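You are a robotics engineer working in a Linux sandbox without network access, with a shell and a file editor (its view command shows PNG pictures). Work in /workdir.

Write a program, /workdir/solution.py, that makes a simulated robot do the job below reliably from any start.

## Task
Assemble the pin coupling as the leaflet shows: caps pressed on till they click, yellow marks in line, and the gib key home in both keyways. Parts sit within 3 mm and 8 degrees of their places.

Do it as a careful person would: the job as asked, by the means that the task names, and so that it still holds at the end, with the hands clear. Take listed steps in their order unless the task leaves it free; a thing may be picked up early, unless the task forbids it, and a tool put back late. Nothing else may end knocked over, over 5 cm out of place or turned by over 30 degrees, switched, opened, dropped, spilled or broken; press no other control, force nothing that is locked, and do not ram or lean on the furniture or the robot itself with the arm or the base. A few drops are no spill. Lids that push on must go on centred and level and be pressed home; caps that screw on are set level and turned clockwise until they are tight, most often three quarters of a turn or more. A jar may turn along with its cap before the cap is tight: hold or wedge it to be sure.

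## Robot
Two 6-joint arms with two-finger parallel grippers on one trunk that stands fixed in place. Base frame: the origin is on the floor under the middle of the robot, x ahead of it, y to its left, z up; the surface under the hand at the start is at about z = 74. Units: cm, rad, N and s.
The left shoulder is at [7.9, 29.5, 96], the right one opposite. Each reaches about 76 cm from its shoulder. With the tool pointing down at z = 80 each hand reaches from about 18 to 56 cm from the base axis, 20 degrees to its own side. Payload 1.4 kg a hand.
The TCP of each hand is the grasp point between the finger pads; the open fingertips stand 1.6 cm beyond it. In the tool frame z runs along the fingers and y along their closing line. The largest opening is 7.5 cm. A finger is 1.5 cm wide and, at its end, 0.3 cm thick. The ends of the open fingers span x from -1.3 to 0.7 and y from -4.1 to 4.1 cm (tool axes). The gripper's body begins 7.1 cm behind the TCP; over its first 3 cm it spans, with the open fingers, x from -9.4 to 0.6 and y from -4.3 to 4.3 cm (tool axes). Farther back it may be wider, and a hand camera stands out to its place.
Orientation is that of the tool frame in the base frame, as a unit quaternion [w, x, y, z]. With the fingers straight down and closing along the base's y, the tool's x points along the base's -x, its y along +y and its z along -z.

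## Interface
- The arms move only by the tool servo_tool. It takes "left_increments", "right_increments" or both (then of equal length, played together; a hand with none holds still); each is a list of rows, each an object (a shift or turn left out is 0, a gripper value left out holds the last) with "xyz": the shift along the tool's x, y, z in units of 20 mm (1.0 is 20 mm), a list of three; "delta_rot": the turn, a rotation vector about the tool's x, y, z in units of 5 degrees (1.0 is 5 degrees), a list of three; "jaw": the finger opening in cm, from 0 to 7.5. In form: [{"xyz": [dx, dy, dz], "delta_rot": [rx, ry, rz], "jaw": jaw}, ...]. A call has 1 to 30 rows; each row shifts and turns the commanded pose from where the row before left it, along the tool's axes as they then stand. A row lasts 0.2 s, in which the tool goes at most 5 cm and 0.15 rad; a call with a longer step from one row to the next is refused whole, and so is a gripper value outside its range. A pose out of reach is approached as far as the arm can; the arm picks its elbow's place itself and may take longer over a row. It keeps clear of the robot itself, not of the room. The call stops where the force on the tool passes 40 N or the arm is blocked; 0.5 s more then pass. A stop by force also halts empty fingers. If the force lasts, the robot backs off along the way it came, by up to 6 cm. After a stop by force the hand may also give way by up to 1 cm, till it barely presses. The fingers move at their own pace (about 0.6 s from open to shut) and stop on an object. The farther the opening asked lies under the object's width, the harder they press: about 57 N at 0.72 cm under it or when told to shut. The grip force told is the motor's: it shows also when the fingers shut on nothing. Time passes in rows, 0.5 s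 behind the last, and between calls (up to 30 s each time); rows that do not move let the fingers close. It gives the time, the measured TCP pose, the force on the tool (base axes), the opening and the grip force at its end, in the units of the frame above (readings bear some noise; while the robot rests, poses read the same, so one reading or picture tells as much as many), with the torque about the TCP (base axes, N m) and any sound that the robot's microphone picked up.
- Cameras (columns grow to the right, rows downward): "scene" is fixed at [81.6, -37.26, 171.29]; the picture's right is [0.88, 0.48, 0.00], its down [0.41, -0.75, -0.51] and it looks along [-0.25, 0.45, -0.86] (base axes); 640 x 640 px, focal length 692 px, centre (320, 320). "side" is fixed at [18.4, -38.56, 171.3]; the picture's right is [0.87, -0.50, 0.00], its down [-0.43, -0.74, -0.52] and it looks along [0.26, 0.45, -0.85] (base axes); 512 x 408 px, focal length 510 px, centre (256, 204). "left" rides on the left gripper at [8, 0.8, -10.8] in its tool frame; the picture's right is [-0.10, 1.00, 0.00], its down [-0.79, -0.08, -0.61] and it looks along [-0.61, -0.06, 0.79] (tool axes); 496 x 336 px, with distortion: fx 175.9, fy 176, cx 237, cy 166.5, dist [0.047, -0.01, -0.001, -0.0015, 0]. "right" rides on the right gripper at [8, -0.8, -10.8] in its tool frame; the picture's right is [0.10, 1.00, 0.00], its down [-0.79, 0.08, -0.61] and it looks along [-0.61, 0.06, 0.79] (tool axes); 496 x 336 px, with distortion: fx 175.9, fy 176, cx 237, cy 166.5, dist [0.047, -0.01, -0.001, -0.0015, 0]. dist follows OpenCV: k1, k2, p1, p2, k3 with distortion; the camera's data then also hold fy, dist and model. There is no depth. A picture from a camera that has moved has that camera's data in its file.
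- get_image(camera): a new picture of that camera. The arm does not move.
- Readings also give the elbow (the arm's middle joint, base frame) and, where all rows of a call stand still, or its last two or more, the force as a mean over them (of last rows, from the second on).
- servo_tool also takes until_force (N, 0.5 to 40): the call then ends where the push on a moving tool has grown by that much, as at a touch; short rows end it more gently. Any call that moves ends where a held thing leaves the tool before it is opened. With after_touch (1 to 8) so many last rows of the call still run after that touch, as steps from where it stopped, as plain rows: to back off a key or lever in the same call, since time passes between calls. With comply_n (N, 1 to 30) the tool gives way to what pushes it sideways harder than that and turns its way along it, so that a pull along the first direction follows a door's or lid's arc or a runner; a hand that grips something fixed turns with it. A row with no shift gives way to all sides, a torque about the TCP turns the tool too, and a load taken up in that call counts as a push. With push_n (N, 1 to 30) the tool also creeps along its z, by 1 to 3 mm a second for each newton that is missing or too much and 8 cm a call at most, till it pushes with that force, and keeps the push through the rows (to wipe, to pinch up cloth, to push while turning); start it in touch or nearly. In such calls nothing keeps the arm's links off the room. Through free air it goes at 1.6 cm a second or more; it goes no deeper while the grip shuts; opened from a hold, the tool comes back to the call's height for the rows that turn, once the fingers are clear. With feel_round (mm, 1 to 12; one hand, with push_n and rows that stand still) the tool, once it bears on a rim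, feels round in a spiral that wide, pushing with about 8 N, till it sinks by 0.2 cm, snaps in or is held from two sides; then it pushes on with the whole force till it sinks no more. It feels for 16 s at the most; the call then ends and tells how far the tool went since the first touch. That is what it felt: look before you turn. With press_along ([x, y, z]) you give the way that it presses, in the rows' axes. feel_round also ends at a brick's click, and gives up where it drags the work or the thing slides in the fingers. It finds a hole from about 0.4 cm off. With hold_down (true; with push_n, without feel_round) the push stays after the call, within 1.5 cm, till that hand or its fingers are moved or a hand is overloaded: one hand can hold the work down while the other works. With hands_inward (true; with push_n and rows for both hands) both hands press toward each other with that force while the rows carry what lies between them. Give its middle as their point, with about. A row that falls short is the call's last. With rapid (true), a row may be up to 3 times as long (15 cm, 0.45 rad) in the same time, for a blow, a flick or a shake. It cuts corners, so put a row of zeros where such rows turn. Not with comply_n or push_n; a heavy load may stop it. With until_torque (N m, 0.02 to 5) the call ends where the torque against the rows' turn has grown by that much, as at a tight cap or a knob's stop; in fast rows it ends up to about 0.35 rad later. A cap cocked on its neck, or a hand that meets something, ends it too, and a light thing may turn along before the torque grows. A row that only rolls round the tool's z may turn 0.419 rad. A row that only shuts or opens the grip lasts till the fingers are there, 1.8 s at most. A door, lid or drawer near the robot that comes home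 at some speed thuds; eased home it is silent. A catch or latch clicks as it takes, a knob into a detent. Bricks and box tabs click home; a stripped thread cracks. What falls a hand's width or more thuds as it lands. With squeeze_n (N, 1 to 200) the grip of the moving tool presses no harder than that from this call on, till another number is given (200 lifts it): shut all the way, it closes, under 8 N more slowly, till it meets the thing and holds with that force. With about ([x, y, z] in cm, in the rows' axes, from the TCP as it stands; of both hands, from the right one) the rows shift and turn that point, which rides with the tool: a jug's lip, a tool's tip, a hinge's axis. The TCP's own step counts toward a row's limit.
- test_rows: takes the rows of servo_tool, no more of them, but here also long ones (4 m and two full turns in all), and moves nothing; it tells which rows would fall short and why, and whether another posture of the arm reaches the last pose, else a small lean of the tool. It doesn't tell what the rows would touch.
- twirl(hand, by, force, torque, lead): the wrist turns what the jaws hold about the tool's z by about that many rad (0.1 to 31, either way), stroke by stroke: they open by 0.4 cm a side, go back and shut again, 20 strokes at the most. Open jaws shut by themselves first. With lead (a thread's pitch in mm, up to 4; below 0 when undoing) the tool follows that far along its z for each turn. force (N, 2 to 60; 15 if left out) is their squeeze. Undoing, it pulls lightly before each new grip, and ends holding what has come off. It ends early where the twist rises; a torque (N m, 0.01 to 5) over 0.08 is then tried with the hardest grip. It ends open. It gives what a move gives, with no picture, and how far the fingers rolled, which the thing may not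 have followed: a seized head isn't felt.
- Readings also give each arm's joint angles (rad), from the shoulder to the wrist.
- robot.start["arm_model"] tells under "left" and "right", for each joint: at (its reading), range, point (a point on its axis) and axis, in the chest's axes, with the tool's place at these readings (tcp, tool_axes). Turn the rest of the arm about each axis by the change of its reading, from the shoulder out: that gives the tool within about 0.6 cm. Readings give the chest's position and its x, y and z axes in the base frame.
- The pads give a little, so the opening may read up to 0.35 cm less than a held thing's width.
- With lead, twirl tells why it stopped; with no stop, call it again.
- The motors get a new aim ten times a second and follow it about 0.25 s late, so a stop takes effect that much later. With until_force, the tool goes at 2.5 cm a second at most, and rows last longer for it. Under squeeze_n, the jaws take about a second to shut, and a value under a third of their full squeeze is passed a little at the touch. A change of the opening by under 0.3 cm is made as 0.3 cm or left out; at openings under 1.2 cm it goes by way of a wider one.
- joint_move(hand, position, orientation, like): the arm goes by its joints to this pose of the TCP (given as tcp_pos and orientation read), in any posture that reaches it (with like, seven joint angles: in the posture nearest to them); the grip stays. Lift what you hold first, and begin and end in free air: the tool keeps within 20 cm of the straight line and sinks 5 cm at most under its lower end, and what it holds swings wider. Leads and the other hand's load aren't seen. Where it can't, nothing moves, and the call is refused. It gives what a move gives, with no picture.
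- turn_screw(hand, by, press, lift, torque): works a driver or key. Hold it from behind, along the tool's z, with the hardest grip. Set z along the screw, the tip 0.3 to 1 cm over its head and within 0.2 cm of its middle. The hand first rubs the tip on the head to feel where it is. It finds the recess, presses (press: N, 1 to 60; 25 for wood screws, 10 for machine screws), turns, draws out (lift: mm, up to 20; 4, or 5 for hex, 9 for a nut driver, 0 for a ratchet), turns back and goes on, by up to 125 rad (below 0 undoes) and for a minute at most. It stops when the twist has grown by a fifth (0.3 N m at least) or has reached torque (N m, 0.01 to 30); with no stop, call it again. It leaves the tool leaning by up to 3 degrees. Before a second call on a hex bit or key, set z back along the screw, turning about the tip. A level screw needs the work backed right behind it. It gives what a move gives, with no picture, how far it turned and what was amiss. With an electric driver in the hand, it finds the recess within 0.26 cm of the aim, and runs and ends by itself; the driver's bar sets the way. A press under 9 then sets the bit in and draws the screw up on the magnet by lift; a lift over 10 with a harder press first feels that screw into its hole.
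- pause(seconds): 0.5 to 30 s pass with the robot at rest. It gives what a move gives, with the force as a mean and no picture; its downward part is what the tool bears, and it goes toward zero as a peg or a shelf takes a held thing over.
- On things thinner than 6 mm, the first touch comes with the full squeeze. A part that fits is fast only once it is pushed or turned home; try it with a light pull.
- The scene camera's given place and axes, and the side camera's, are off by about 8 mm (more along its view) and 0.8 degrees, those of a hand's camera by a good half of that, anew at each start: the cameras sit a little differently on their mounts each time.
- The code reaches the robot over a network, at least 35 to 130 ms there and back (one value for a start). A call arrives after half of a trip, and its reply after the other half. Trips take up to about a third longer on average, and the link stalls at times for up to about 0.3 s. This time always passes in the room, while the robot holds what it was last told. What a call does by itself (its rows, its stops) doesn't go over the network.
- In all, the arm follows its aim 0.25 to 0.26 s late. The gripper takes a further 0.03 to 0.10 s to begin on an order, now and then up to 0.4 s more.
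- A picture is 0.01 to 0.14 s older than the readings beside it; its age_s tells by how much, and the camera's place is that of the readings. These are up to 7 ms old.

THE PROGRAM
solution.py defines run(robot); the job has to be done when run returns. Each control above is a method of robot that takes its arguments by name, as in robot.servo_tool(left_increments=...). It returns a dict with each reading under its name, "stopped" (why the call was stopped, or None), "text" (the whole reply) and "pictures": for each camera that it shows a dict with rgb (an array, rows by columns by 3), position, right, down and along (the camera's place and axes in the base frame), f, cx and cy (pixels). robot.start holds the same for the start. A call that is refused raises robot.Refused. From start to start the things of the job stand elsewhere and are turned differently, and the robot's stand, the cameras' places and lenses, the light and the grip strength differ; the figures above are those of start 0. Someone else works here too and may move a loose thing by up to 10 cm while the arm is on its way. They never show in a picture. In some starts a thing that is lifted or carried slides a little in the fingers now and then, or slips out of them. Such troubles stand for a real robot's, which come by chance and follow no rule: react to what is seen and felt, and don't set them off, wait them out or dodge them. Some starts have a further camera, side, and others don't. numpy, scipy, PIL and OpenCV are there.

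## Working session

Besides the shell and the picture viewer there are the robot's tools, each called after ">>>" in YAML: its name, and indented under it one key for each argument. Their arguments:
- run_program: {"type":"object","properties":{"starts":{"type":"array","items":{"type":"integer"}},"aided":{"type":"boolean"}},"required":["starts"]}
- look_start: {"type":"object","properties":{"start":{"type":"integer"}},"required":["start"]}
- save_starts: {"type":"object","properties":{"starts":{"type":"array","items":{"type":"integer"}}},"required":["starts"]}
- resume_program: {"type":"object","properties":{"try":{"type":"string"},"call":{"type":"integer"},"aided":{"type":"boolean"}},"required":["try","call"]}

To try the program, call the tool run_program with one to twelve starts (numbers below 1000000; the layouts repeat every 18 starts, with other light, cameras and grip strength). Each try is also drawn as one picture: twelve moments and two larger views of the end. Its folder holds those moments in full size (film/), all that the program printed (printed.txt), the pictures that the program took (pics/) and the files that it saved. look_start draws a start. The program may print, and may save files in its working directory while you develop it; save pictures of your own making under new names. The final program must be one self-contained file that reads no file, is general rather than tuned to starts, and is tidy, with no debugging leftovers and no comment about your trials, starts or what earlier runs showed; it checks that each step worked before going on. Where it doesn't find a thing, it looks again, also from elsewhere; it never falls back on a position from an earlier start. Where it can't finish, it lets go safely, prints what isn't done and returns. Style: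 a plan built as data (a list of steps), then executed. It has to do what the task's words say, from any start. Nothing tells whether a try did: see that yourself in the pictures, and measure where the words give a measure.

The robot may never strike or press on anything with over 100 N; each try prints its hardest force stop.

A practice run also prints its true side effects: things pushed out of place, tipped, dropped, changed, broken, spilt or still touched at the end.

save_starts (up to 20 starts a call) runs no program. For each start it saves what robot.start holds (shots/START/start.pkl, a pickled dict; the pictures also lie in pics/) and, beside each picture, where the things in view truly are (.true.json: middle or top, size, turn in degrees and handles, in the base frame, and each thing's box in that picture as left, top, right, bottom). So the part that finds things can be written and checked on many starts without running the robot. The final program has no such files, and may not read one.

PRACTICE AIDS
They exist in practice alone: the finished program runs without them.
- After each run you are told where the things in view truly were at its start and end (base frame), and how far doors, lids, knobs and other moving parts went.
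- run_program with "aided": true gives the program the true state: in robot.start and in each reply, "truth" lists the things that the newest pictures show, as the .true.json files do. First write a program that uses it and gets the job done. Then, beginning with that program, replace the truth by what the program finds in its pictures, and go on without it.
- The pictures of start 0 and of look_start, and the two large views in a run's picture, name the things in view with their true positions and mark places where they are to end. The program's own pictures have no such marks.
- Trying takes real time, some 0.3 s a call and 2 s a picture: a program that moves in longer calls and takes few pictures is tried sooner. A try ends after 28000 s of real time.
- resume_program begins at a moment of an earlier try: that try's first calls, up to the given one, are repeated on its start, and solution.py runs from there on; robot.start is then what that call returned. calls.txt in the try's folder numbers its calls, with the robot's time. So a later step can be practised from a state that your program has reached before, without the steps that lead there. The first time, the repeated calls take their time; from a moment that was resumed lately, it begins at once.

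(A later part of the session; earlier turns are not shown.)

```bash
cd /workdir; cat p/74_room.py p/76_grips.py
```

```text
# ---------------------------------------------------------------- room to move in

STAND = Shape(block((-20, 16.5), (-44, 44), (0, 86)), block((-20, 11), (-36, 36), (0, 130)))
ARM_GAP = 5.0       # between the balls of the two arms
TRAVEL_GAP = 1.5    # round a travelling hand
SAFE_HEIGHT = TABLE + 8.5     # over all loose things, wherever they may be
CARES = (1.0, 0.5, 0.1)       # shares of the usual room round the hand and its joints, to be tried in turn


class Room:
    """What the hands have to keep clear of, as it stands now."""

    def __init__(self, scene, but=None, care=1.0):
        placed = [(STAND, pose())] + [(thing.kind.shape, thing.T) for thing in scene.things
                                      if thing is not but and thing.state != "held"]
        self.shapes = [(shape, inv(T)) for shape, T in placed]
        self.middles = np.array([carry(T, shape.middle) for shape, T in placed])
        self.radii = np.array([shape.radius for shape, _ in placed])
        self.right_end, self.left_end = scene.ends
        self.need = care * hand_skin()[:, 4]

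    def gap(self, points, need):
        """The least room to spare, up to 3 cm, round points that each need some."""
        _, y, z = points.T
        gap = min(3.0, (np.minimum(z - TABLE, np.minimum(self.left_end - y, y - self.right_end)) - need).min())
        near = cdist(self.middles, points) < self.radii[:, None] + need + gap
        for i in np.flatnonzero(near.any(1)):
            shape, back = self.shapes[i]
            gap = min(gap, (shape.distance(carry(back, points[near[i]])) - (need + 0 * y)[near[i]]).min())
        return gap

    def hand_gap(self, T, width):
        return self.gap(carry(T, hand_points(width)), self.need)


def hand_points(width):
    return hand_skin()[:, :3] + np.outer(hand_skin()[:, 3] * width / 2, Y)


def balls_gap(ours, theirs):
    return min((cdist(a[:, :3], b[:, :3]) - a[:, 3:] - b[:, 3]).min() for a, b in zip(ours, theirs))


def balls_at(hand, *poses):
    return np.concatenate([hand.balls(angles_of(hand.side, T)) for T in poses], axis=1)


def straight(side, start, end, step):
    """The joint angles along a straight move."""
    shift, spin = end[:3, 3] - start[:3, 3], turn_of(start[:3, :3].T @ end[:3, :3])
    n = max(1, math.ceil(norm(shift) / step), math.ceil(norm(spin) / 0.1))
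    return [angles_of(side, pose(start[:3, 3] + s * shift, start[:3, :3] @ turn(s * spin))) for s in np.arange(1, n + 1) / n]


def raised(hand, T, height):
    """A pose lifted to at least that height, and drawn toward the shoulder as far as it then has to be."""
    inward = unit((root_of(hand.side) - T[:3, 3]) * (1, 1, 0))
    for back in (0, 1, 2, 4, 7, 11, -3, -6) if height > T[2, 3] else ():
        lifted = shifted(T, (height - T[2, 3]) * Z + back * inward)
        if hand.leeway_at(angles_of(hand.side, lifted)) > 0.02:
            return lifted
    return raised(hand, T, height - 2) if height > T[2, 3] else T


def paced(side, corners):
    """A way through joint angles, its corners rounded and cut into rows that start and end gently."""
    corners = [q for a, b in zip(corners, corners[1:]) for q in np.linspace(a, b, 4)[:-1]] + [corners[-1]]
    for _ in range(2):
        corners = [corners[0]] + [a + s * (b - a) for a, b in zip(corners, corners[1:]) for s in (0.25, 0.75)] + [corners[-1]]
    poses = [chain(side, q)[0] for q in corners]
    steps = [twist_of(inv(a) @ b) for a, b in zip(poses, poses[1:])]
    gone = np.cumsum([0] + [max(norm(d[:3]) / 3.6, norm(d[3:]) / 0.12) + 1e-6 for d in steps])
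    pace = np.cumsum([0.5] + [1] * max(0, math.ceil(gone[-1] - 1.4)) + [0.6, 0.3])
    return list(np.array([np.interp(pace * gone[-1] / pace[-1], gone, q) for q in np.transpose(corners)]).T)


def parks_of(side):
    """Poses in which a hand waits, ever farther out of the other's way."""
    return [pose(root_of(side) + reach * spun(rad(swing * side))[:3, 0] + 3 * Z, attitude(rad(swing * side), rad(tilt)))
            for reach, swing, tilt in ((27, 6, 10), (21, 15, 0), (22, 35, 0), (22, 60, 0))]


def detours(hand, goal):
    """Ever longer lists of joint angles by which a hand may go to a pose."""
    held = carry(hand.held.local, hand.held.kind.shape.corners) if hand.held else np.zeros((0, 3))
    below = [(np.vstack([held, PAD_END * Z]) @ -T[2, :3]).max() for T in (hand.T, goal)]
    far, top = norm((goal - hand.T)[:2, 3]) > 5, max(hand.T[2, 3], goal[2, 3])

    def ends(height):
        return [angles_of(hand.side, raised(hand, T, max(height, far * (SAFE_HEIGHT + hang)))) for T, hang in zip((hand.T, goal), below)]

    for height in (0, top + 2, top + 5, top + 9, top + 14):
        yield ends(height)
    first, last = ends(top + 5)
    for park in parks_of(hand.side)[:2]:
        yield [first, angles_of(hand.side, park), last]
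    for aside in np.random.default_rng(0).normal(0, (0.5, 0.4, 0.4, 0.4, 0.1, 0.4), (16, 6)):
        if hand.leeway_at((first + last) / 2 + aside) > 0.05:
            yield [first, (first + last) / 2 + aside, last]


def find_way(room, hand, other, goal, width, care=1.0):
    """Rows of joint angles that take a hand to a pose clear of everything, or None."""
    balls, start, end = other.balls(), hand.true_q, angles_of(hand.side, goal)

    def room_at(q):
        T = chain(hand.side, q)[0]
        gap = room.hand_gap(T, width)
        if hand.held:
            gap = min(gap, room.gap(carry(T @ hand.held.local, hand.held.kind.shape.skin), 0.0))
        return gap, T[:3, 3]

    ends, apart = [room_at(start), room_at(end)], min(ARM_GAP, balls_gap(hand.balls(), balls)) - 1.5 + care

    def is_clear(q):
        if balls_gap(hand.balls(q), balls) < apart:
            return False
        gap, p = room_at(q)
        return gap > min([care * TRAVEL_GAP] + [there - 0.3 + care * (0.2 + 0.15 * norm(p - end)) for there, end in ends])

    for vias in detours(hand, goal) if is_clear(end) else ():
        way = paced(hand.side, [start, *vias, end])
        if all(is_clear(q) for a, b in zip([start] + way, way) for q in ((a + b) / 2, b)):
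            return way
    return None


# ---------------------------------------------------------------- choosing grips

TILTS = np.radians([-32, -25, -15, -5, 5, 15, 25, 33, 40, 46, 51, 55, 58, 62])
SPINS = [spun(rad(angle)) for angle in range(0, 360, 15)]
KEY_SPINS = [spun(rad(angle)) for angle in range(-45, 46, 15)]     # closing fingers turn the key in a round hole
MARGINS = {0.7: 0.0, 0.45: 0.3, 0.25: 1.0}     # room between an open finger and the part, and its cost
REGRIP_COST = 4.0


@dataclass(eq=False)
class Grip:
    hold: Hold
    local: np.ndarray     # the part's pose in the tool frame


@dataclass(eq=False)
class Stance:
    """How a hand stands to a part that it takes or puts down."""
    cost: float
    hand: Hand
    grip: Grip
    variant: np.ndarray   # a turn of the part that makes no difference to the job
    opening: float
    lift: float           # how much higher the part and the open fingers are free

    def tool(self, P):
        return P @ self.variant @ inv(self.grip.local)


@dataclass
class Route:
    """A grip for a part and the seat that it takes the part to, with the cost of the whole way."""
    cost: float = math.inf
    pick: Stance = None
    seat: Seat = None


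def pad_point(tilt, rise):
    """The point of a pad that is to meet a part, that high over the pad's lowest corner."""
    ahead, _, up = attitude(0, tilt)
    outline = np.array([(PAD_NEAR, 0, -4), (PAD_NEAR, 0, PAD_END), (PAD_FAR, 0, PAD_END), (pad_far_edge(-4), 0, -4)])
    u, h = outline @ ahead, outline @ up
    k = h.argmin()
    near, far = np.interp(h[k] + rise, h[k::-1], u[k::-1]), np.interp(h[k] + rise, h[k:], u[k:])
    return up * (h[k] + rise) + ahead * min((near + far) / 2, near + 0.6)


def pinching(point, heading, tilt, rise):
    R = attitude(heading, tilt)
    return pose(point - R @ pad_point(tilt, rise), R)


def fingertips(T):
    """The height of the fingers' lowest corner."""
    return carry(T, [(PAD_NEAR, 0, PAD_END), (PAD_FAR, 0, PAD_END)])[:, 2].min()


def variants_of(kind):
    return [pose()] if kind.keyed else SPINS


def is_upright(P):
    return P[2, 2] > math.cos(rad(20))


def is_sound(kind, grip):
    """Whether the fingers meet the part with their pads alone."""
    return kind.shape.distance(carry(inv(grip.local), hand_points(grip.hold.width + 0.2))).min() > 0.02


@lru_cache(maxsize=20)
def upright_grips(kind):
    grips = [Grip(hold, inv(pinching(hold.pinch, rad(heading), tilt, hold.rise)))
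             for hold in kind.holds for heading in hold.headings for tilt in TILTS]
    return [grip for grip in grips if is_sound(kind, grip)]


def lying_grips(kind, P):
    """The grips for a part that doesn't stand, each with the end of it that is to come up."""
    ground, grips = carry(P, kind.shape.corners)[:, 2].min(), []
    ends = [pose()] + [pose(2 * kind.shape.middle[2] * Z, turn(math.pi * Y))] * kind.two_way
    headings = azimuth(P[:3, 2]) + np.radians([0, 180] if P[2, 2] > -0.9 else np.arange(0, 360, 30))
    for hold, V in product([hold for hold in kind.holds if hold.lying], ends):
        point = carry(P @ V, hold.pinch)
        rises = {min(rise, point[2] - ground - 0.14) for rise in (0.65, 0.4)}
        grips += [(Grip(hold, inv(pinching(point, heading, tilt, rise)) @ P @ V), [V])
                  for heading, tilt, rise in product(headings, TILTS, rises)]
    return [(grip, variants) for grip, variants in grips if is_sound(kind, grip)]


def hover_of(hand, T, height):
    """The pose that high over a tool's pose, drawn back along the fingers' gap as far as it has to be."""
    behind = unit(np.cross(Z, T[:3, 1]))
    hovers = [shifted(T, height * Z + back * behind) for back in (0, 1, 2.5, 4)]
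    return next((hover for hover in hovers if hand.leeway_at(angles_of(hand.side, hover)) > 0.02), hovers[0])


def awkwardness(hand, T, depth, least):
    """What speaks against a tool pose from which the hand also has to rise by depth."""
    q = angles_of(hand.side, T)
    spare = hand.leeway_at(q)
    if spare > least:
        spare = min(spare, hand.leeway_at(angles_of(hand.side, shifted(T, (depth + 0.4) * Z))))
    if spare <= least:
        return math.inf
    return 0.12 / (spare + 0.02) + ((tilt_of(T) - rad(15)) / rad(35)) ** 2 + 0.1 * q[5] ** 2


class Planner:
    """Finds how to bring one part to a seat: at once, or by way of places where it is gripped anew."""

    def __init__(self, scene, thing, care=1.0):
        self.scene, self.thing, self.kind, self.room = scene, thing, thing.kind, Room(scene, thing, care)
        self.least_leeway = 0.02 * care

    def stance(self, hand, grip, P, variants, depth):
        """The best way to have the part at P in that grip, or None."""
        best, tools = None, [P @ V @ inv(grip.local) for V in variants]
        wider = [2.2 * abs(V[1, 0]) * (self.kind is KEY) for V in variants]
        costs = [awkwardness(hand, T, depth, self.least_leeway) + grip.hold.cost + more for T, more in zip(tools, wider)]
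        for i in np.argsort(costs):
            if costs[i] >= (best.cost if best else math.inf):
                break
            lift = max(depth, carry(P, self.kind.shape.corners)[:, 2].max() - fingertips(tools[i])) + 1.2
            hover = hover_of(hand, tools[i], lift)
            for margin, cost in MARGINS.items() if hand.leeway_at(angles_of(hand.side, hover)) > self.least_leeway else ():
                opening = grip.hold.width + 2 * margin + wider[i]
                gap = self.room.hand_gap(tools[i], opening)
                if gap > 0 and all(self.room.hand_gap(T, opening) > 0 for T in (hover, (hover + tools[i]) / 2)):
                    cost += costs[i] + 4 * max(0.25 - gap, 0)
                    if not best or cost < best.cost:
                        best = Stance(cost, hand, grip, variants[i], opening, lift)
                    break
        return best

    def picks(self, P, depth, variants=None):
        """The ways to take the part from a pose, the best first."""
        if is_upright(P):
            grips = [(grip, variants or variants_of(self.kind)) for grip in upright_grips(self.kind)]
        else:
            grips = lying_grips(self.kind, P)
        stances = [self.stance(hand, grip, P, variants, depth) for hand in self.scene.hands.values() for grip, variants in grips]
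        return sorted(filter(None, stances), key=lambda stance: stance.cost)

    def put(self, hand, grip, seat):
        return self.stance(hand, grip, seat.T, variants_of(self.kind), seat.depth)

    def leg(self, picks, seat, limit=math.inf):
        """The best route to a seat with one of some grips; it has no grip if none costs less than the limit."""
        best = Route()
        for pick in picks:
            if pick.cost >= min(best.cost, limit):
                break
            put = self.put(pick.hand, pick.grip, seat)
            if put and pick.cost + put.cost < min(best.cost, limit):
                best = Route(pick.cost + put.cost, pick, seat)
        return best

    @cached_property
    def free_spots(self):
        """Points on the table with room for the part, those that both hands reach best first."""
        around = disc(max(self.kind.shape.radius + 2, 4), 0.5)
        around, spots = np.c_[around, np.full(len(around), 0.7)], []
        grid = [np.array([x, y, TABLE]) for x in range(24, 62, 2) for y in range(-40, 41, 2)]
        for p in sorted(grid, key=lambda p: sum((norm(p - root_of(side)) - 42) ** 2 for side in SIDES.values())):
            if (len(spots) < 12 and all(norm(p - q) > 7 for q in spots)
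                    and (norm(self.scene.bare - p, axis=1) < 4).sum() > 40 and self.room.gap(p + around, 0.0) > 0.1):
                spots.append(p)
        return spots

    def stands(self):
        """Places where the part can stand for a while, the safest first."""
        places = sockets_for(self.scene, self.kind, self.thing)
        if 0 in self.kind.rests:
            places += [Seat(None, pose(p)) for p in self.free_spots]
        return [replace(seat, local=seat.local @ V) for seat in places for V in (SPINS[::2] if self.kind.keyed else [pose()])]

    def beds(self):
        """Places where it can lie."""
        return [Seat(None, resting(self.kind, p, rad(tilt), rad(yaw), TABLE))
                for p in self.free_spots for tilt in self.kind.rests if 0 < abs(tilt) < 180 for yaw in range(0, 360, 30)]

    def by_stand(self, picks, seat, best):
        """The best route to a seat by way of a stand, unless another one is better."""
        lasts = self.picks(seat.T, seat.depth)[:40]
        for stand in self.stands():
            extra = REGRIP_COST + 4 * (self.kind is PIN and not stand.rims)
            second = self.leg(lasts, stand, best.cost - extra - picks[0].cost)
            first = self.leg(picks[:40], stand, best.cost - extra - second.cost) if second.pick else Route()
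            if first.pick:
                best = replace(first, cost=first.cost + second.cost + extra)
        return best

    def to_stand(self, picks):
        """A route that brings a lying part to stand, if need be after laying it down elsewhere."""
        stands = self.stands()
        best = min([Route()] + [self.leg(picks, stand) for stand in stands], key=lambda route: route.cost)
        firsts = () if best.pick else sorted((self.leg(picks, bed) for bed in self.beds()), key=lambda route: route.cost)
        for first in [route for route in firsts if route.pick]:
            seconds = self.picks(first.seat.T, 0.0)
            if any(self.leg(seconds, stand).pick for stand in stands):
                return first
        return best

    def route(self, seat):
        thing, best = self.thing, Route()
        picks = self.picks(thing.T, thing.depth, KEY_SPINS if self.kind is KEY and thing.depth < 2 else None)
        if picks and thing.turn_known:
            best = self.leg(picks, seat)
            if best.cost > REGRIP_COST + 2:
                best = self.by_stand(picks, seat, best)
        return self.to_stand(picks) if picks and not best.pick and not is_upright(thing.T) else best
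```

```bash
cd /workdir; cat p/40_parts.py p/50_view.py
```

```text
# ---------------------------------------------------------------- the things of the job
# Each has z along its axis and its origin under its foot. Marks lie toward +x, keyways toward +y.

TABLE = 74.0
PLATE_TOP, FLANGE_TOP, HUB_TOP = 0.8, 5.2, 3.4
PIN_PLACES = [(3.4 * math.cos(a), 3.4 * math.sin(a)) for a in np.radians([45, 135, 225, 315])]
RACK_PITCH = (-7.2, -2.4, 2.4, 7.2)


def marked(shape, start, z):
    return shape.path((4.8, 0.3, z), (start, 0.3, z), (start, -0.3, z), (4.8, -0.3, z))


def lower_half():
    holes = [Drum(0.53, FLANGE_TOP - 1.6, 9, at) for at in PIN_PLACES] + [Drum(1.03, FLANGE_TOP - 1, 9)]
    shape = Shape(Drum(3, PLATE_TOP, FLANGE_TOP - 1)).box((-6, 6), (-6, 6), (0, PLATE_TOP))
    shape.drum(4.9, FLANGE_TOP - 1.8, FLANGE_TOP, (0, 0.03), holes=holes).mouth(1.0, FLANGE_TOP, bevel=0.06)
    for at in PIN_PLACES:
        shape.mouth(0.5, FLANGE_TOP, at, bevel=0.06)
        shape.solids.append(Drum(0.7, PLATE_TOP, PLATE_TOP + 0.5, 4.8 * np.sign(at)))
    return marked(shape, 3.52, FLANGE_TOP)


def upper_half():
    shape = Shape().drum(4.9, 0, 1.4, (0.05, 0.05), holes=[Drum(1.15, -1, 3, at) for at in PIN_PLACES])
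    shape.drum(1.9, 1.4, HUB_TOP, (0, 0.05), holes=[Drum(1.02, 1, 4), block((-0.33, 0.33), (0, 1.36), (1, 4))])
    for at in PIN_PLACES:
        shape.mouth(1.15, 1.4, at).mouth(1.15, 0, at, up=-1)
    shape.mouth(1.02, HUB_TOP, notch=0.36)
    shape.path((0.34, 1.02, HUB_TOP), (0.34, 1.36, HUB_TOP), (-0.34, 1.36, HUB_TOP), (-0.34, 1.02, HUB_TOP))
    return marked(shape, 3.0, 1.4)


def shaft():
    shape = Shape().drum(1.0, 0, 6.2, (0.08, 0.08), holes=[block((-0.33, 0.33), (0.68, 2), (-1, 7))], notch=0.33)
    return with_keyway(shape)


def with_keyway(shape):
    return shape.path((0.33, 0.94, 0), (0.33, 0.94, 6.2), (0.33, 0.68, 6.2),
                      (-0.33, 0.68, 6.2), (-0.33, 0.94, 6.2), (-0.33, 0.94, 0))


def gib_key():
    shape = Shape(block((-0.3, 0.3), (-0.3, 0.3), (0, 2.6)), block((-0.3, 0.3), (-0.3, 1.1), (2.5, 3.9)))
    profile = [(-0.3, 0), (0.3, 0), (0.3, 2.5), (1.1, 2.5), (1.1, 3.9), (-0.3, 3.9), (-0.3, 0)]
    for x in (-0.3, 0.3):
        shape.path(*[(x, y, z) for y, z in profile])
    for y, z in profile[1:]:
        shape.path((-0.3, y, z), (0.3, y, z))
    return shape


def pin():
    shape = Shape().drum(0.5, 0, 1.35, (0.12, 0)).drum(0.8, 1.35, 1.8, (0.03, 0.04))
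    return shape.drum(0.5, 1.8, 3.8, (0, 0.04)).drum(0.3, 3.8, 4.5, (0, 0.04))


def centring_piece():
    return Shape().drum(1.0, 0, 0.6, (0.1, 0)).drum(1.6, 0.6, 1.6, (0.05, 0.05)).drum(1.0, 1.6, 2.2, (0, 0.1))


def ring(height, bore, bevel):
    shape = Shape().drum(1.1, 0, height, (bevel, bevel), holes=[Drum(bore, -1, 3)])
    return shape.mouth(bore, height).mouth(bore, 0, up=-1)


def cap():
    return Shape().drum(0.79, 0, 1.1, (0.05, 0.1)).mouth(0.33, 0, up=-1)


def rack(length, width, height, holes=(), pegs=()):
    shape = Shape().box((-length / 2, length / 2), (-width / 2, width / 2), (0, height))
    for x, r in holes:
        shape.mouth(r, height, (x, 0), bevel=0)
    shape.solids += [Drum(0.78, height, 2.0, (x, 0)) for x in pegs]
    return shape


def leaflet():
    panel = [(0, -21.2, 0), (0, 21.2, 0), (15.5, 21.2, 26.1), (15.5, -21.2, 26.1)]
    return Shape(Hull(panel + [(19.3, -21.2, 0), (19.3, 21.2, 0)])).path(*panel, panel[0])


@dataclass(eq=False)
class Hold:
    """A way to have a part between the pads."""
    width: float
    pinch: tuple             # the point between the pads
    rise: float              # how high that is over the fingertips
    headings: tuple = (0,)   # of the fingers, in degrees, when the part stands
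    lying: bool = True       # it also serves when the part doesn't
    cost: float = 0.0


@dataclass(eq=False)
class Kind:
    name: str
    shape: Shape
    colour: str
    count: int = 1
    rests: tuple = (0,)      # the tilts, in degrees, at which it can rest on a table
    keyed: bool = False      # its turn about its own axis matters
    two_way: bool = False    # either end may be up
    mark: tuple = None       # where its yellow mark is
    sockets: tuple = ()      # x, z, depth and the names of what can stand there
    holds: tuple = ()
    squeeze: float = 200
    mass: float = 0.0
    wobble: float = 0.3      # by how many degrees it can lean in its seat


BASE = Kind("lower half", lower_half(), "grey", keyed=True, mark=(4.2, 0, FLANGE_TOP))
LEAFLET = Kind("leaflet", leaflet(), "grey", keyed=True)
PIN_RACK = Kind("pin rack", rack(19.0, 4.6, 2.0, [(x, 0.54) for x in RACK_PITCH]), "tan", keyed=True,
                sockets=tuple((x, 0.6, 1.4, ("pin", "gib key")) for x in RACK_PITCH))
WASHER_RACK = Kind("washer rack", rack(18.8, 4.4, 1.17, pegs=RACK_PITCH), "tan", keyed=True,
                   sockets=tuple((x, 2.0, 0.5, ("washer",)) for x in RACK_PITCH))
KEY_RACK = Kind("key rack", rack(19.0, 5.0, 2.0, [(-6.4, 1.04), (0, 1.04), (6.4, 0.46)]), "tan", keyed=True,
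                sockets=((6.4, 0.6, 1.4, ("gib key",)),))
CENTRING = Kind("centring piece", centring_piece(), "tan", rests=(0, 43, 90), two_way=True,
                holds=(Hold(3.2, (0, 0, 1.33), 0.38), Hold(2.0, (0, 0, 1.98), 0.25, cost=3.0)))
PIN = Kind("pin", pin(), "grey", 4, rests=(0, 98.5, 78), wobble=1.2,
           holds=(Hold(1.0, (0, 0, 2.8), 0.65), Hold(1.0, (0, 0, 3.35), 0.5, cost=1.5)))
WASHER = Kind("washer", ring(0.4, 0.53, 0.04), "tan", 4, two_way=True,
              holds=(Hold(2.2, (0, 0, 0.2), 0.45), Hold(2.2, (0, 0, 0.3), 0.16, cost=2.0)))
BUFFER = Kind("buffer", ring(1.6, 0.51, 0.14), "dark", 4, rests=(0, 90), two_way=True,
              holds=(Hold(2.2, (0, 0, 0.9), 0.55),), squeeze=40)
CAP = Kind("cap", cap(), "red", 4, rests=(0, 90, 180), holds=(Hold(1.6, (0, 0, 0.65), 0.42),), squeeze=35)
UPPER = Kind("upper half", upper_half(), "grey", keyed=True, mark=(3.9, 0, 1.4), mass=0.6,
             holds=(Hold(3.8, (0, 0, 2.4), 0.65, tuple(range(0, 360, 15))),))
SHAFT = Kind("shaft", shaft(), "grey", rests=(0, 90), keyed=True, two_way=True, mass=0.15,
             holds=(Hold(2.0, (0, 0, 4.6), 0.7, tuple(a for a in range(0, 360, 15) if 20 < a % 180 < 160)),))
KEY = Kind("gib key", gib_key(), "dark", rests=(90, -90), keyed=True,
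           holds=(Hold(0.6, (0, 0.95, 3.3), 0.5, (90, 270), False), Hold(0.6, (0, 0.4, 3.3), 0.55, (90, 270), False),
                  Hold(1.4, (0, 0.4, 3.2), 0.4, (), cost=0.5)))
KEYWAY, PLAIN_SHAFT = with_keyway(Shape(*SHAFT.shape.solids)), Shape().drum(1.0, 0, 6.2, (0.08, 0.08))
RACKS = (PIN_RACK, WASHER_RACK, KEY_RACK)
FIXTURES = (BASE, *RACKS)
PARTS = (UPPER, SHAFT, CENTRING, PIN, BUFFER, CAP, WASHER, KEY)


# ---------------------------------------------------------------- the gripper, in the tool frame

PAD_NEAR, PAD_FAR, PAD_END, PAD_FLARE = 0.25, -0.85, 1.6, 0.92
FINGER = ((PAD_END, -0.03, 0.28), (-1.11, 0.1, 0.77), (-4.9, 0.28, 2.35), (-7.1, 0.28, 2.35))  # z, inner y, outer y
HAND_BODY = (block((-9.4, 0.6), (-4.3, 4.3), (-10.8, -6.6)), block((-8.2, -0.6), (-3.8, 3.8), (-21, -10.8)))
HAND_CAMERA = (block((-1, 8), (-1.4, 1.4), (-12.6, -11.2)),
               Hull([(x, y, z) for y in (-2.4, 2.4) for x, z in ((8.4, -10.2), (10, -12), (8.4, -13.4), (6.8, -11.6))]))


def pad_far_edge(z):
    return PAD_FAR - PAD_FLARE * (PAD_END - z)


def finger_solids(sign, width):
    def section(z, inner, outer):
        return [(x, sign * (width / 2 + y), z) for x in (PAD_NEAR, pad_far_edge(z)) for y in (inner, outer)]
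    return [Hull(section(*a) + section(*b)) for a, b in zip(FINGER, FINGER[1:])]


@lru_cache(maxsize=200)
def gripper(width):
    """Fingers and body at an opening, with the finger edges that the hand's own camera sees."""
    shape = Shape(*finger_solids(1, width), *finger_solids(-1, width), *HAND_BODY, slack=0.05)
    for sign in (1, -1):
        shape.path(*[(PAD_NEAR, sign * (width / 2 + y), z) for z, y in [(PAD_END, 0.05)] + [(f[0], f[2]) for f in FINGER[:3]]])
        shape.path(*[(pad_far_edge(z), sign * (width / 2 + y), z) for z, y, _ in FINGER[:2]])
    return shape


@lru_cache(maxsize=1)
def hand_skin():
    """Points on the shut hand: each with the side that it moves to on opening and the room that it needs."""
    rows = []
    for sign in (1, -1):
        for solid, step in zip(finger_solids(sign, 0), (0.3, 0.6, 0.9)):
            p = skin_of(solid, step)
            rows.append(np.c_[p, np.full(len(p), sign), 0.12 + 0.06 * (PAD_END - p[:, 2])])
    for solid, step in zip(HAND_BODY + HAND_CAMERA, (1.0, 2.0, 0.8, 0.8)):
        p = skin_of(solid, step)
        rows.append(np.c_[p, np.zeros(len(p)), np.full(len(p), 0.7)])
    return np.vstack(rows)


# ---------------------------------------------------------------- pictures

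EDGE_NOISE = 0.35   # pixels
SIZE_NOISE = 0.15   # pixels by which a whole outline may look too large or too small


@dataclass
class Outline:
    points: np.ndarray    # in the shape's frame
    uv: np.ndarray
    normals: np.ndarray
    weights: np.ndarray
    share: float          # how much of it is in view

    def thinned(self, most):
        some = np.linspace(0, len(self.uv) - 1, min(most, len(self.uv))).astype(int)
        return Outline(self.points[some], self.uv[some], self.normals[some], self.weights[some], self.share)


@dataclass
class Fit:
    T: np.ndarray
    seen: np.ndarray      # the pose that suits the picture best, though it may be off along the line of sight
    H: np.ndarray         # what the picture tells of a twist from the expected pose: H twist = g
    g: np.ndarray
    rate: float           # how well the edges agree
    surprise: float       # the squared distance from the expected pose, in deviations
    loose: bool           # whether it had to be sought over more than a few pixels


class View:
    """One picture and the frame of its camera."""

    def __init__(self, picture, frame):
        self.rgb, self.frame = picture["rgb"].astype(np.float32), frame
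        self.size = np.array(self.rgb.shape[1::-1])
        self.f = np.array([picture["f"], picture.get("fy", picture["f"])])
        self.c = np.array([picture["cx"], picture["cy"]]) - 0.5
        self.dist = np.array(picture.get("dist", np.zeros(5)), float)
        self.table_colour, self.fields, self.robot, self.seen = None, {}, [], {}

    @property
    def eye(self):
        return self.frame.T[:3, 3]

    def robot_shapes(self):
        return [(shape, self.frame.T @ at) for shape, at in self.robot]

    def depth(self, points):
        return (points - self.eye) @ self.frame.T[:3, 2]

    def pixels(self, points):
        """Where points of the base frame show; those behind or far beside the camera go outside the picture."""
        q = (points - self.eye) @ self.frame.T[:3, :3]
        depth = np.maximum(np.maximum(q[..., 2], 1e-6), np.hypot(q[..., 0], q[..., 1]) / 2.2)
        x, y = q[..., 0] / depth, q[..., 1] / depth
        r2 = x * x + y * y
        k1, k2, p1, p2, k3 = self.dist
        g = 1 + r2 * (k1 + r2 * (k2 + r2 * k3))
        return np.stack([x * g + 2 * p1 * x * y + p2 * (r2 + 2 * x * x),
                         y * g + 2 * p2 * x * y + p1 * (r2 + 2 * y * y)], -1) * self.f + self.c

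    def on_plane(self, uv, z):
        K = np.array([[self.f[0], 0, self.c[0]], [0, self.f[1], self.c[1]], [0, 0, 1]])
        flat = cv2.undistortPoints(np.array(uv, float).reshape(-1, 1, 2), K, self.dist).reshape(-1, 2)
        rays = np.c_[flat, np.ones(len(flat))] @ self.frame.T[:3, :3].T
        return self.eye + rays * ((z - self.eye[2]) / np.minimum(rays[:, 2], -1e-3))[:, None]

    def scale(self, point):
        """Pixels to a centimetre at that point."""
        return self.f[0] / max(self.depth(point), 0.7 * norm(point - self.eye), 1.0)

    def shows(self, uv, margin=2):
        u, v = uv[..., 0], uv[..., 1]
        return (u >= margin) & (v >= margin) & (u < self.size[0] - margin - 1) & (v < self.size[1] - margin - 1)

    @staticmethod
    def read(image, uv, how=cv2.INTER_LINEAR, border=cv2.BORDER_REPLICATE):
        grid = np.asarray(uv, np.float32).reshape(-1, uv.shape[-2], 2)
        return cv2.remap(image, grid, None, how, borderMode=border).reshape(*uv.shape[:-1], *image.shape[2:])

    def paint(self, placed, grow=0):
        """The mask of some shapes at their poses, grown by some pixels."""
        mask = np.zeros(self.rgb.shape[:2], np.uint8)
        for shape, T in placed:
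            for solid in shape.solids:
                corners = carry(T, solid.corners)
                if (self.depth(corners) > 0.3).sum() > 2:
                    uv = np.round(self.pixels(corners[self.depth(corners) > 0.3]) * 8).astype(np.int32)
                    cv2.fillConvexPoly(mask, cv2.convexHull(uv), 1, shift=3)
        return cv2.dilate(mask, cv2.getStructuringElement(cv2.MORPH_ELLIPSE, (2 * grow + 1,) * 2)) > 0

    def balance(self, covered, known):
        """Takes the table's colour as the measure of all others; known is what it was in the last picture."""
        uv = np.mgrid[4:self.size[0]:8, 4:self.size[1]:8].reshape(2, -1).T
        p = self.on_plane(uv, TABLE)
        uv = uv[(abs(p[:, 0] - 52) < 22) & (abs(p[:, 1]) < 52) & ~covered[uv[:, 1], uv[:, 0]]]
        self.table_colour = self.rgb.mean((0, 1)) if known is None else known
        if len(uv) > 40:
            colours = self.read(cv2.blur(self.rgb, (5, 5)), uv) + 1
            blue = colours[:, 2] / colours[:, 0]
            found = np.median(colours[blue > 0.93 * np.percentile(blue, 85)], axis=0)
            if known is None or found[2] / found[0] > 0.93 * known[2] / known[0]:
                self.table_colour = found

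    @cached_property
    def tones(self):
        """Brightness and two hue channels, in which shadows on the table hardly show."""
        r, g, b = np.moveaxis(self.rgb * (110 / self.table_colour), -1, 0)
        return np.dstack([(r + g + b) / 3, 0.8 * (2 * r - g - b), 0.8 * (g - b)]).astype(np.float32)

    @cached_property
    def colours(self):
        """For each colour's name, how surely each pixel has it; "any" is all that is not the table."""
        r, g, b = np.moveaxis(np.log(cv2.GaussianBlur(self.rgb, (0, 0), 0.8) * (110 / self.table_colour) + 8), -1, 0)
        shade, vivid = math.log(118) - (r + g + b) / 3, ramp(r - b, 0.42, 0.62)
        red = vivid * ramp(r - g - 0.6 * (r - b), 0.0, 0.12)
        dark = (1 - vivid) * ramp(shade, 0.55, 0.85)
        other = np.maximum(ramp(2 * r - g - b, 0.09, 0.19), ramp(shade, 0.9, 1.2))
        maps = {"any": other, "red": red, "tan": vivid - red, "dark": dark * other,
                "grey": other * (1 - vivid) * ramp(shade, 1.2, 0.9)}
        return {name: m.astype(np.float32) for name, m in maps.items()}

    def field(self, blur):
        """Edge strength (0 to 1) times the cosine and sine of twice the edge normal's angle."""
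        if blur not in self.fields:
            if blur:
                self.fields[blur] = cv2.GaussianBlur(self.field(0), (0, 0), blur) * math.sqrt(1 + 0.5 * blur ** 2)
            else:
                soft = cv2.GaussianBlur(self.tones, (0, 0), 0.7)
                gx, gy = (cv2.Sobel(soft, -1, i, 1 - i) / (8 * soft[..., :1] + 240) for i in (1, 0))
                a, b = (gx * gx - gy * gy).sum(2), 2 * (gx * gy).sum(2)
                power = (gx * gx + gy * gy).sum(2)
                self.fields[0] = np.dstack([a, b]) / (power + 0.017 ** 2 + 3 * np.median(power))[..., None]
        return self.fields[blur]

    def sees(self, points, blockers):
        seen = self.shows(self.pixels(points))
        for shape, T in blockers if seen.any() else ():
            back = inv(T)
            seen[seen] = ~shape.hides(carry(back, points[seen]), carry(back, self.eye), shape.slack)
        return seen

    def before(self, shape, T, placed):
        """Those of the placed shapes that may stand in the way of a shape at T."""
        middle = carry(T, shape.middle)
        return [(other, where) for other, where in placed if other.may_hide(where, self.eye, middle, shape.radius + 0.5)]

    def outline(self, shape, T, blockers, spacing=1.5):
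        step = max(spacing / self.scale(T[:3, 3]), 0.06)
        points, tangents, weights = shape.edges(carry(inv(T), self.eye), step)
        seen = self.sees(carry(T, points), blockers)
        uv, ahead = self.pixels(carry(T, [points[seen], points[seen] + 0.01 * tangents[seen]]))
        return Outline(points[seen], uv, unit(ahead - uv)[:, ::-1] * (-1, 1), weights[seen], seen.sum() / max(len(seen), 1))

    def support(self, line, uv=None, blur=0):
        """How well the picture's edges follow an outline at each of its points: about 1 at best, 0 by chance."""
        field = self.read(self.field(blur), line.uv if uv is None else uv, border=cv2.BORDER_CONSTANT)
        x, y = line.normals.T.astype(np.float32)
        return field[..., 0] * (x * x - y * y) + field[..., 1] * (2 * x * y)

    def agreement(self, line, uv=None, blur=0):
        return self.support(line, uv, blur) @ line.weights / max(line.weights.sum(), 1.0)

    def nearest_edges(self, line, reach):
        """The distance along each normal to the likeliest edge, and that edge's contrast."""
        s = np.arange(-reach - 1, reach + 1.01, 0.25)
        across = line.uv[:, None] + s[None, :, None] * line.normals[:, None]
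        beside = (line.normals[:, ::-1] * (1, -1))[:, None]
        profile = self.read(self.tones, np.stack([across + k * beside for k in (-0.8, 0, 0.8)]), cv2.INTER_CUBIC).mean(0)
        g, s = norm(profile[:, 4:] - profile[:, :-4], axis=2), s[2:-2]
        peak = (g[:, 1:-1] >= g[:, :-2]) & (g[:, 1:-1] >= g[:, 2:])
        merit = peak * g[:, 1:-1] ** 0.4 * np.exp(-0.5 * (s[1:-1] / reach) ** 2)
        i, k = merit.argmax(1) + 1, np.arange(len(g))
        a, b, c = g[k, i - 1], g[k, i], g[k, i + 1]
        return s[i] + np.clip(0.125 * (a - c) / np.minimum(a - 2 * b + c, -1e-6), -0.25, 0.25), b * (merit.max(1) > 0)

    def flow(self, T, points):
        """How the pixels of points in the frame T move with a twist of that frame: points by 2 by 6."""
        uv = self.pixels(carry(T, points + 0.01 * np.eye(4, 3)[:, None]))
        shift = np.moveaxis(uv[:3] - uv[3], 0, -1) / 0.01
        return np.concatenate([shift, np.cross(points[:, None], shift)], -1)

    def pull(self, T, line, reach):
        """The normal equations, in a twist of T, that draw an outline onto the picture's edges."""
        off, contrast = self.nearest_edges(line, reach)
        J = np.einsum("nk,nkj->nj", line.normals, self.flow(T, line.points))
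        w = line.weights * np.minimum(contrast / 10, 1) ** 2 / (1 + (off / (0.4 * reach)) ** 2)
        w *= 2 / math.sqrt(len(w)) / EDGE_NOISE ** 2
        return J.T @ (J * w[:, None]), J.T @ (w * off)

    def sweep(self, T, line, spread):
        """The best place for an outline among those that spread allows, and its agreement there."""
        line, centre = line.thinned(70), line.points.mean(0)
        flow = self.flow(T, np.vstack([centre, line.points]))
        doubt = flow[0] @ spread @ flow[0].T + 0.2 * np.eye(2)
        reach = math.sqrt(np.linalg.eigvalsh(doubt)[1])
        blur = 1.0 if reach < 4 else 2.0
        offsets = disc(min(round(3.5 * reach), 40), blur)
        far = (offsets @ np.linalg.inv(doubt) * offsets).sum(1)
        twists, far = offsets[far < 12.5] @ np.linalg.solve(doubt, flow[0] @ spread), far[far < 12.5]
        moves = twists.astype(np.float32) @ flow[1:].reshape(-1, 6).T.astype(np.float32)
        scores = self.agreement(line, line.uv.astype(np.float32) + moves.reshape(len(far), -1, 2), blur) - 0.01 * far
        return T @ twist(twists[scores.argmax()]), scores.max()

    def fit(self, shape, T, spread, blockers):
        """Fits a shape that is expected at T, with spread as the covariance in its frame."""
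        line = self.outline(shape, T, blockers, 2.5)
        if len(line.uv) < 8:
            return None
        ray = line.points.mean(0) - carry(inv(T), self.eye)
        ray = np.r_[ray, 0, 0, 0] * SIZE_NOISE / max(norm(line.uv.std(0)), 1.0)
        blind = np.outer(ray, ray)
        expected, spread = spread, spread + blind + spread_of(*[0.01] * 3, *[0.1] * 3)
        now, prior = self.sweep(T, line, spread)[0], np.linalg.inv(spread)
        flow = self.flow(T, line.points)
        loose = np.einsum("nki,ij,nkj->n", flow, spread, flow).max() > 2.5 ** 2
        for reach in (4, 3, 2.5, 1.8, 1.2, 1.2) if loose else (2, 1.4, 1.2):
            line = self.outline(shape, now, blockers)
            if len(line.uv) < 8:
                return None
            H, g = self.pull(now, line, reach)
            gone = twist_of(inv(T) @ now)
            g = g + H @ gone
            best = np.linalg.solve(H + prior, g)
            now = T @ twist(best)
        soften, line = np.linalg.inv(np.eye(6) + H @ blind), self.outline(shape, now, blockers)
        if len(line.uv) < 8:
            return None
        return Fit(T @ twist(expected @ prior @ best), now, soften @ H, soften @ g,
                   self.agreement(line), best @ prior @ best, loose)
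```

```bash
cd /workdir; cat dev/log.py; echo ------; cat dev/snap.py dev/goon.py dev/rec.py; echo -----; cat ed.py build.py; echo ----; cat t54.py; cp -r p p_011
```

```text
LOG = open("log.txt", "a") if "OFFLINE" not in globals() else sys.stdout
DEV = {}
def log(*a):
    r = DEV["robot"]
    print(f"[{r.n} {r.clock:.0f}s]", *a, file=LOG, flush=True)
def _wrap(cls, name, before=None, after=None):
    f = getattr(cls, name)
    def g(self, *a, **k):
        if before: before(self, *a, **k)
        r = f(self, *a, **k)
        if after: after(self, r, *a, **k)
        return r
    setattr(cls, name, g)
def _sig(t, o): return np.sqrt(np.diag(t.doubt(o)))[:3] * 10
def _st(T): return f"tilt {deg(tilt_of(T)):.0f} head {deg(wrap(azimuth(T[:3, 1]) - math.pi / 2)):.0f}"
_wrap(Worker, "grasp", before=lambda s, t, st: log("PICK", t.kind.name, t.T[:3, 3], "lying" * (not is_upright(t.T)), st.hand.name, _st(st.tool(t.T)), "open", round(st.opening, 2), "cost", round(st.cost, 1)),
      after=lambda s, r, t, st: log(" picked w", st.hand.width, "F", st.hand.squeeze, "grip err mm/deg", twist_of(inv(st.grip.local) @ t.local) * ([10] * 3 + [57.3] * 3)))
_wrap(Worker, "put", before=lambda s, h, seat: log("PUT", h.held.kind.name, seat.T[:3, 3], seat.rims, seat.parent and seat.parent.kind.name))
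_wrap(Worker, "judge", after=lambda s, r, se, t, p: log(" judge", round(r, 2), "at", offset(t, p) * 10))
_wrap(Worker, "insert", after=lambda s, r, h, *a, **k: log(" insert ->", r, k))
_wrap(Worker, "press_again", before=lambda s, t, seat: log("AGAIN", t.kind.name, offset(t, seat) * 10))
_wrap(Lookout, "confirm", after=lambda s, v, h, t, *a: log("  confirm", t.T[:3, 3], "rate", round(v.seen[t].rate, 2), "sur", round(v.seen[t].surprise, 1), "sig", _sig(t, h)))
_wrap(Lookout, "find_keyway", after=lambda s, r, t: log(" KEYWAY", round(deg(azimuth(t.T[:3, 1])), 1), "base", round(deg(azimuth(s.scene.all(BASE)[0].T[:3, 1])), 1)))
def _obs(s, views, h, seat, t):
    o = inv(seat.T) @ t.T
    log("  obs off", seat.T[:3, :3] @ o[:3, 3] * 10, "lean", round(deg(angle_between(o[:3, 2], Z)), 1), ("yaw %.1f" % deg(azimuth(o[:3, 0]))) * t.kind.keyed, "sig", _sig(t, seat.parent),
        " | ".join(" ".join(f"{x.kind.name[:3]}:{f.rate:.2f}/{f.surprise:.0f}" for x, f in v.seen.items() if x in (t, seat.parent) or x.kind is BASE) for v in views))
_wrap(Worker, "observe", after=_obs)
def _call(s, _, h, rows, **k):
    r = DEV["robot"].last
    extra = [l for l in r["text"].split("\n") if not l.split(":")[0].strip() in r and l.strip() and "joints allow" not in l]
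    new = {k: v for k, v in r.items() if k not in DEV["robot"].start and k != "stopped" and "allow" not in k}
    if r["stopped"] or extra or new or "push_n" in k: log("   STOP", k, str(r["stopped"])[:260].replace("the force on the tool changed by as much as was asked; the commanded pose now lies on the row's line, as far along as the tool got", "force"), "F", h.force - h.idle, [e[:200] for e in extra[:4] if e != r["stopped"]], new)
_wrap(Motion, "call", after=_call)
_wrap(Lookout, "watch", after=lambda s, r, h, T, *a: log("  watch from", s.motion.other(h).camera.T[:3, 3] - T[:3, 3], h.name, _st(T)))
def _things(s, r, *a, **k): log("SEARCHED", [(t.kind.name[:6], t.T[:2, 3].round().astype(int).tolist(), round(float(t.merit), 1)) for t in s.scene.things if t.state != "seated"])
_wrap(Lookout, "search", after=_things)
_wrap(Scene, "forget", before=lambda s, t: log("   forget", t.kind.name, t.T[:3, 3]))
_wrap(Scene, "has_slipped", after=lambda s, r, v, h: r and log("   SLIP", h.held.kind.name, "own" * (v.frame is h.camera)))
_init = Trouble.__init__
Trouble.__init__ = lambda s, *a: (_init(s, *a), log("   TROUBLE", *a))[0]
if "STEPS" in globals(): PLAN = PLAN[:STEPS]
_SHARED = {f"{k.name}{i}": x for k in FIXTURES + PARTS + (LEAFLET,) for i, x in enumerate((k, *k.holds))}
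_SHARED.update({c.__name__: c for c in (Worker, Scene, Motion, Lookout, Belief, Frame, Thing, Hand)})
def save_state(worker, done, path):
    p = pickle.Pickler(open(path, "wb")); ids = {id(v): k for k, v in _SHARED.items()}; ids[id(DEV["robot"])] = "robot"
    p.persistent_id = lambda o: ids.get(id(o)); p.dump((worker, done))
def load_state(f):
    p = pickle.Unpickler(f); p.persistent_load = lambda k: DEV["robot"] if k == "robot" else _SHARED[k]
    return p.load()
_carry = carry_out
def carry_out(worker, step, done):
    if step.name in done: return
    log("STEP", step.name)
    if "OFFLINE" not in globals(): save_state(worker, done, f"state_{DEV['robot'].n}_{step.name.replace(' ', '')}.pkl")
    _carry(worker, step, done)
_run = run
def run(robot):
    DEV["robot"] = robot = Recorder(robot) if "OFFLINE" not in globals() else robot
    try:
        if "STATE" in globals():
            import base64, io, zlib
            worker, done = load_state(io.BytesIO(zlib.decompress(base64.b64decode(STATE))))
            try:
                for step in PLAN: carry_out(worker, step, done)
            finally: worker.stand_down()
        else: _run(robot)
    except Exception as e:
        if type(e).__name__ == "End": raise
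        log(traceback.format_exc()); print("EXC", repr(e))
------
if "OFFLINE" not in globals():
    _look, _snaps = Scene.look, open("meta.pkl", "wb")
    def _hook(S, camera, *wanted, **k):
        before = {id(t): t.T.copy() for t in S.things}
        v = _look(S, camera, *wanted, **k)
        pickle.dump(dict(n=DEV["robot"].n, camera=camera, T=v.frame.T.copy(), colour=v.table_colour,
            things=[dict(kind=t.kind.name, T=t.T.copy(), before=before.get(id(t)), state=t.state, wanted=t in wanted, id=id(t), merit=t.merit, doubt=t.doubt(v.frame) if t in wanted or not t.kind.holds else None,
                         fit=(v.seen[t].seen, v.seen[t].rate, v.seen[t].surprise) if t in v.seen else None) for t in S.things],
            hands={n: dict(T=h.T.copy(), q=h.q.copy(), true_q=h.true_q.copy(), width=h.width, play=h.play.copy(), errors=h.errors.copy(), held=h.held and id(h.held), force=h.force) for n, h in S.hands.items()}), _snaps)
        _snaps.flush()
        return v
    Scene.look = _hook
_carry2, _failed = carry_out, []
def carry_out(worker, step, done):
    if step.on not in done or step.kind in _failed: return
    try: _carry2(worker, step, done)
    except Exception as e:
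        if type(e).__name__ == "End": raise
        log("FAILED", step.name, traceback.format_exc() if not isinstance(e, GiveUp) else e); _failed.append(step.kind)
        worker.stand_down()
import pickle, time, traceback, sys
np.set_printoptions(precision=2, suppress=True, linewidth=200)
class Recorder:
    def __init__(s, robot):
        s.robot, s.Refused, s.start, s.f = robot, robot.Refused, robot.start, open("rec.pkl", "wb")
        s.n, s.clock = 0, 0
        s.put("start", {}, robot.start)
    def put(s, name, kw, r):
        r = dict(r)
        s.clock = r.get("clock", s.clock)
        if r.get("pictures"):
            r["pictures"] = {c: {**p, "rgb": cv2.imencode(".png", p["rgb"], [cv2.IMWRITE_PNG_COMPRESSION, 1])[1]} for c, p in r["pictures"].items()}
        pickle.dump((name, kw, r), s.f); s.f.flush()
    def __getattr__(s, name):
        def call(**kw):
            s.n += 1
            try:
                r = getattr(s.robot, name)(**kw)
            except s.Refused as e:
                s.put(name, kw, {"refused": str(e)}); raise
            s.put(name, kw, r); s.last = r
            return r
        return call
-----
def sub(path,a,b):
    path='/workdir/'+(path if '/' in path else 'p/'+path); s=open(path).read(); assert a in s,(path,a); open(path,'w').write(s.replace(a,b,1))
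def between(path,a,b,new):
    path='/workdir/'+(path if '/' in path else 'p/'+path); s=open(path).read(); i=s.index(a); j=s.index(b,i) if b else len(s); open(path,'w').write(s[:i]+new+s[j:])
import sys,glob
def source(dev=()):
    s=''.join(open(f).read() for f in sorted(glob.glob('/workdir/p/*.py')))
    return s+''.join('\n\n'+open(f'/workdir/dev/{d}.py').read() for d in dev)
if __name__=='__main__':
    s=source(sys.argv[1:]); compile(s,'solution.py','exec'); open('/workdir/solution.py','w').write(s); print(s.count('\n'),'lines')
----
exec(open('/workdir/t53.py').read().split("if __name__")[0])
x=np.array([0.03,0.21,0.06,0.22,0.2,0.2,0,0,0,0]); e=resid(x,0.3); c=cart(e); n=norm(c,axis=1)
import collections
print('tails',collections.Counter((len(m['qs'])>3,'until_force' in m['opts'],m['ff']>20,m['qs'][-1][2]<m['qs'][0][2]) for m,k in zip(U,n) if k>4))
print('all',collections.Counter((len(m['qs'])>3,'until_force' in m['opts'],m['ff']>20,m['qs'][-1][2]<m['qs'][0][2]) for m,k in zip(U,n)))
for m,k,cc in list(zip(U,n,c))[::1]:
    if k>5 and m['run'] in('58','62','66'): print(m['run'],m['i'],len(m['qs']),cc,m['w0'][:3],m['w1'][:3],m['ff'])
M0=M
for run in D:
  for s in (1,-1):
    M=[m for m in M0 if m['run']==run and m['s']==s]; U=[m for m in M if m['use']]
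    if len(U)<45: continue
    J=np.array([m['J'] for m in U])
    r=least_squares(lambda x:(lambda e:np.r_[cart(e).ravel(),4*np.degrees(e).ravel()])(resid(np.r_[x,0,0,0,0],.3)),[.2]*6,loss='cauchy',diff_step=0.03,max_nfev=8)
    P=lambda x:np.percentile(norm(cart(resid(x,.3)),axis=1),[50,85])
    print(run,s,len(U),r.x,P(np.zeros(10)),P(x),P(np.r_[r.x,0,0,0,0]))
```

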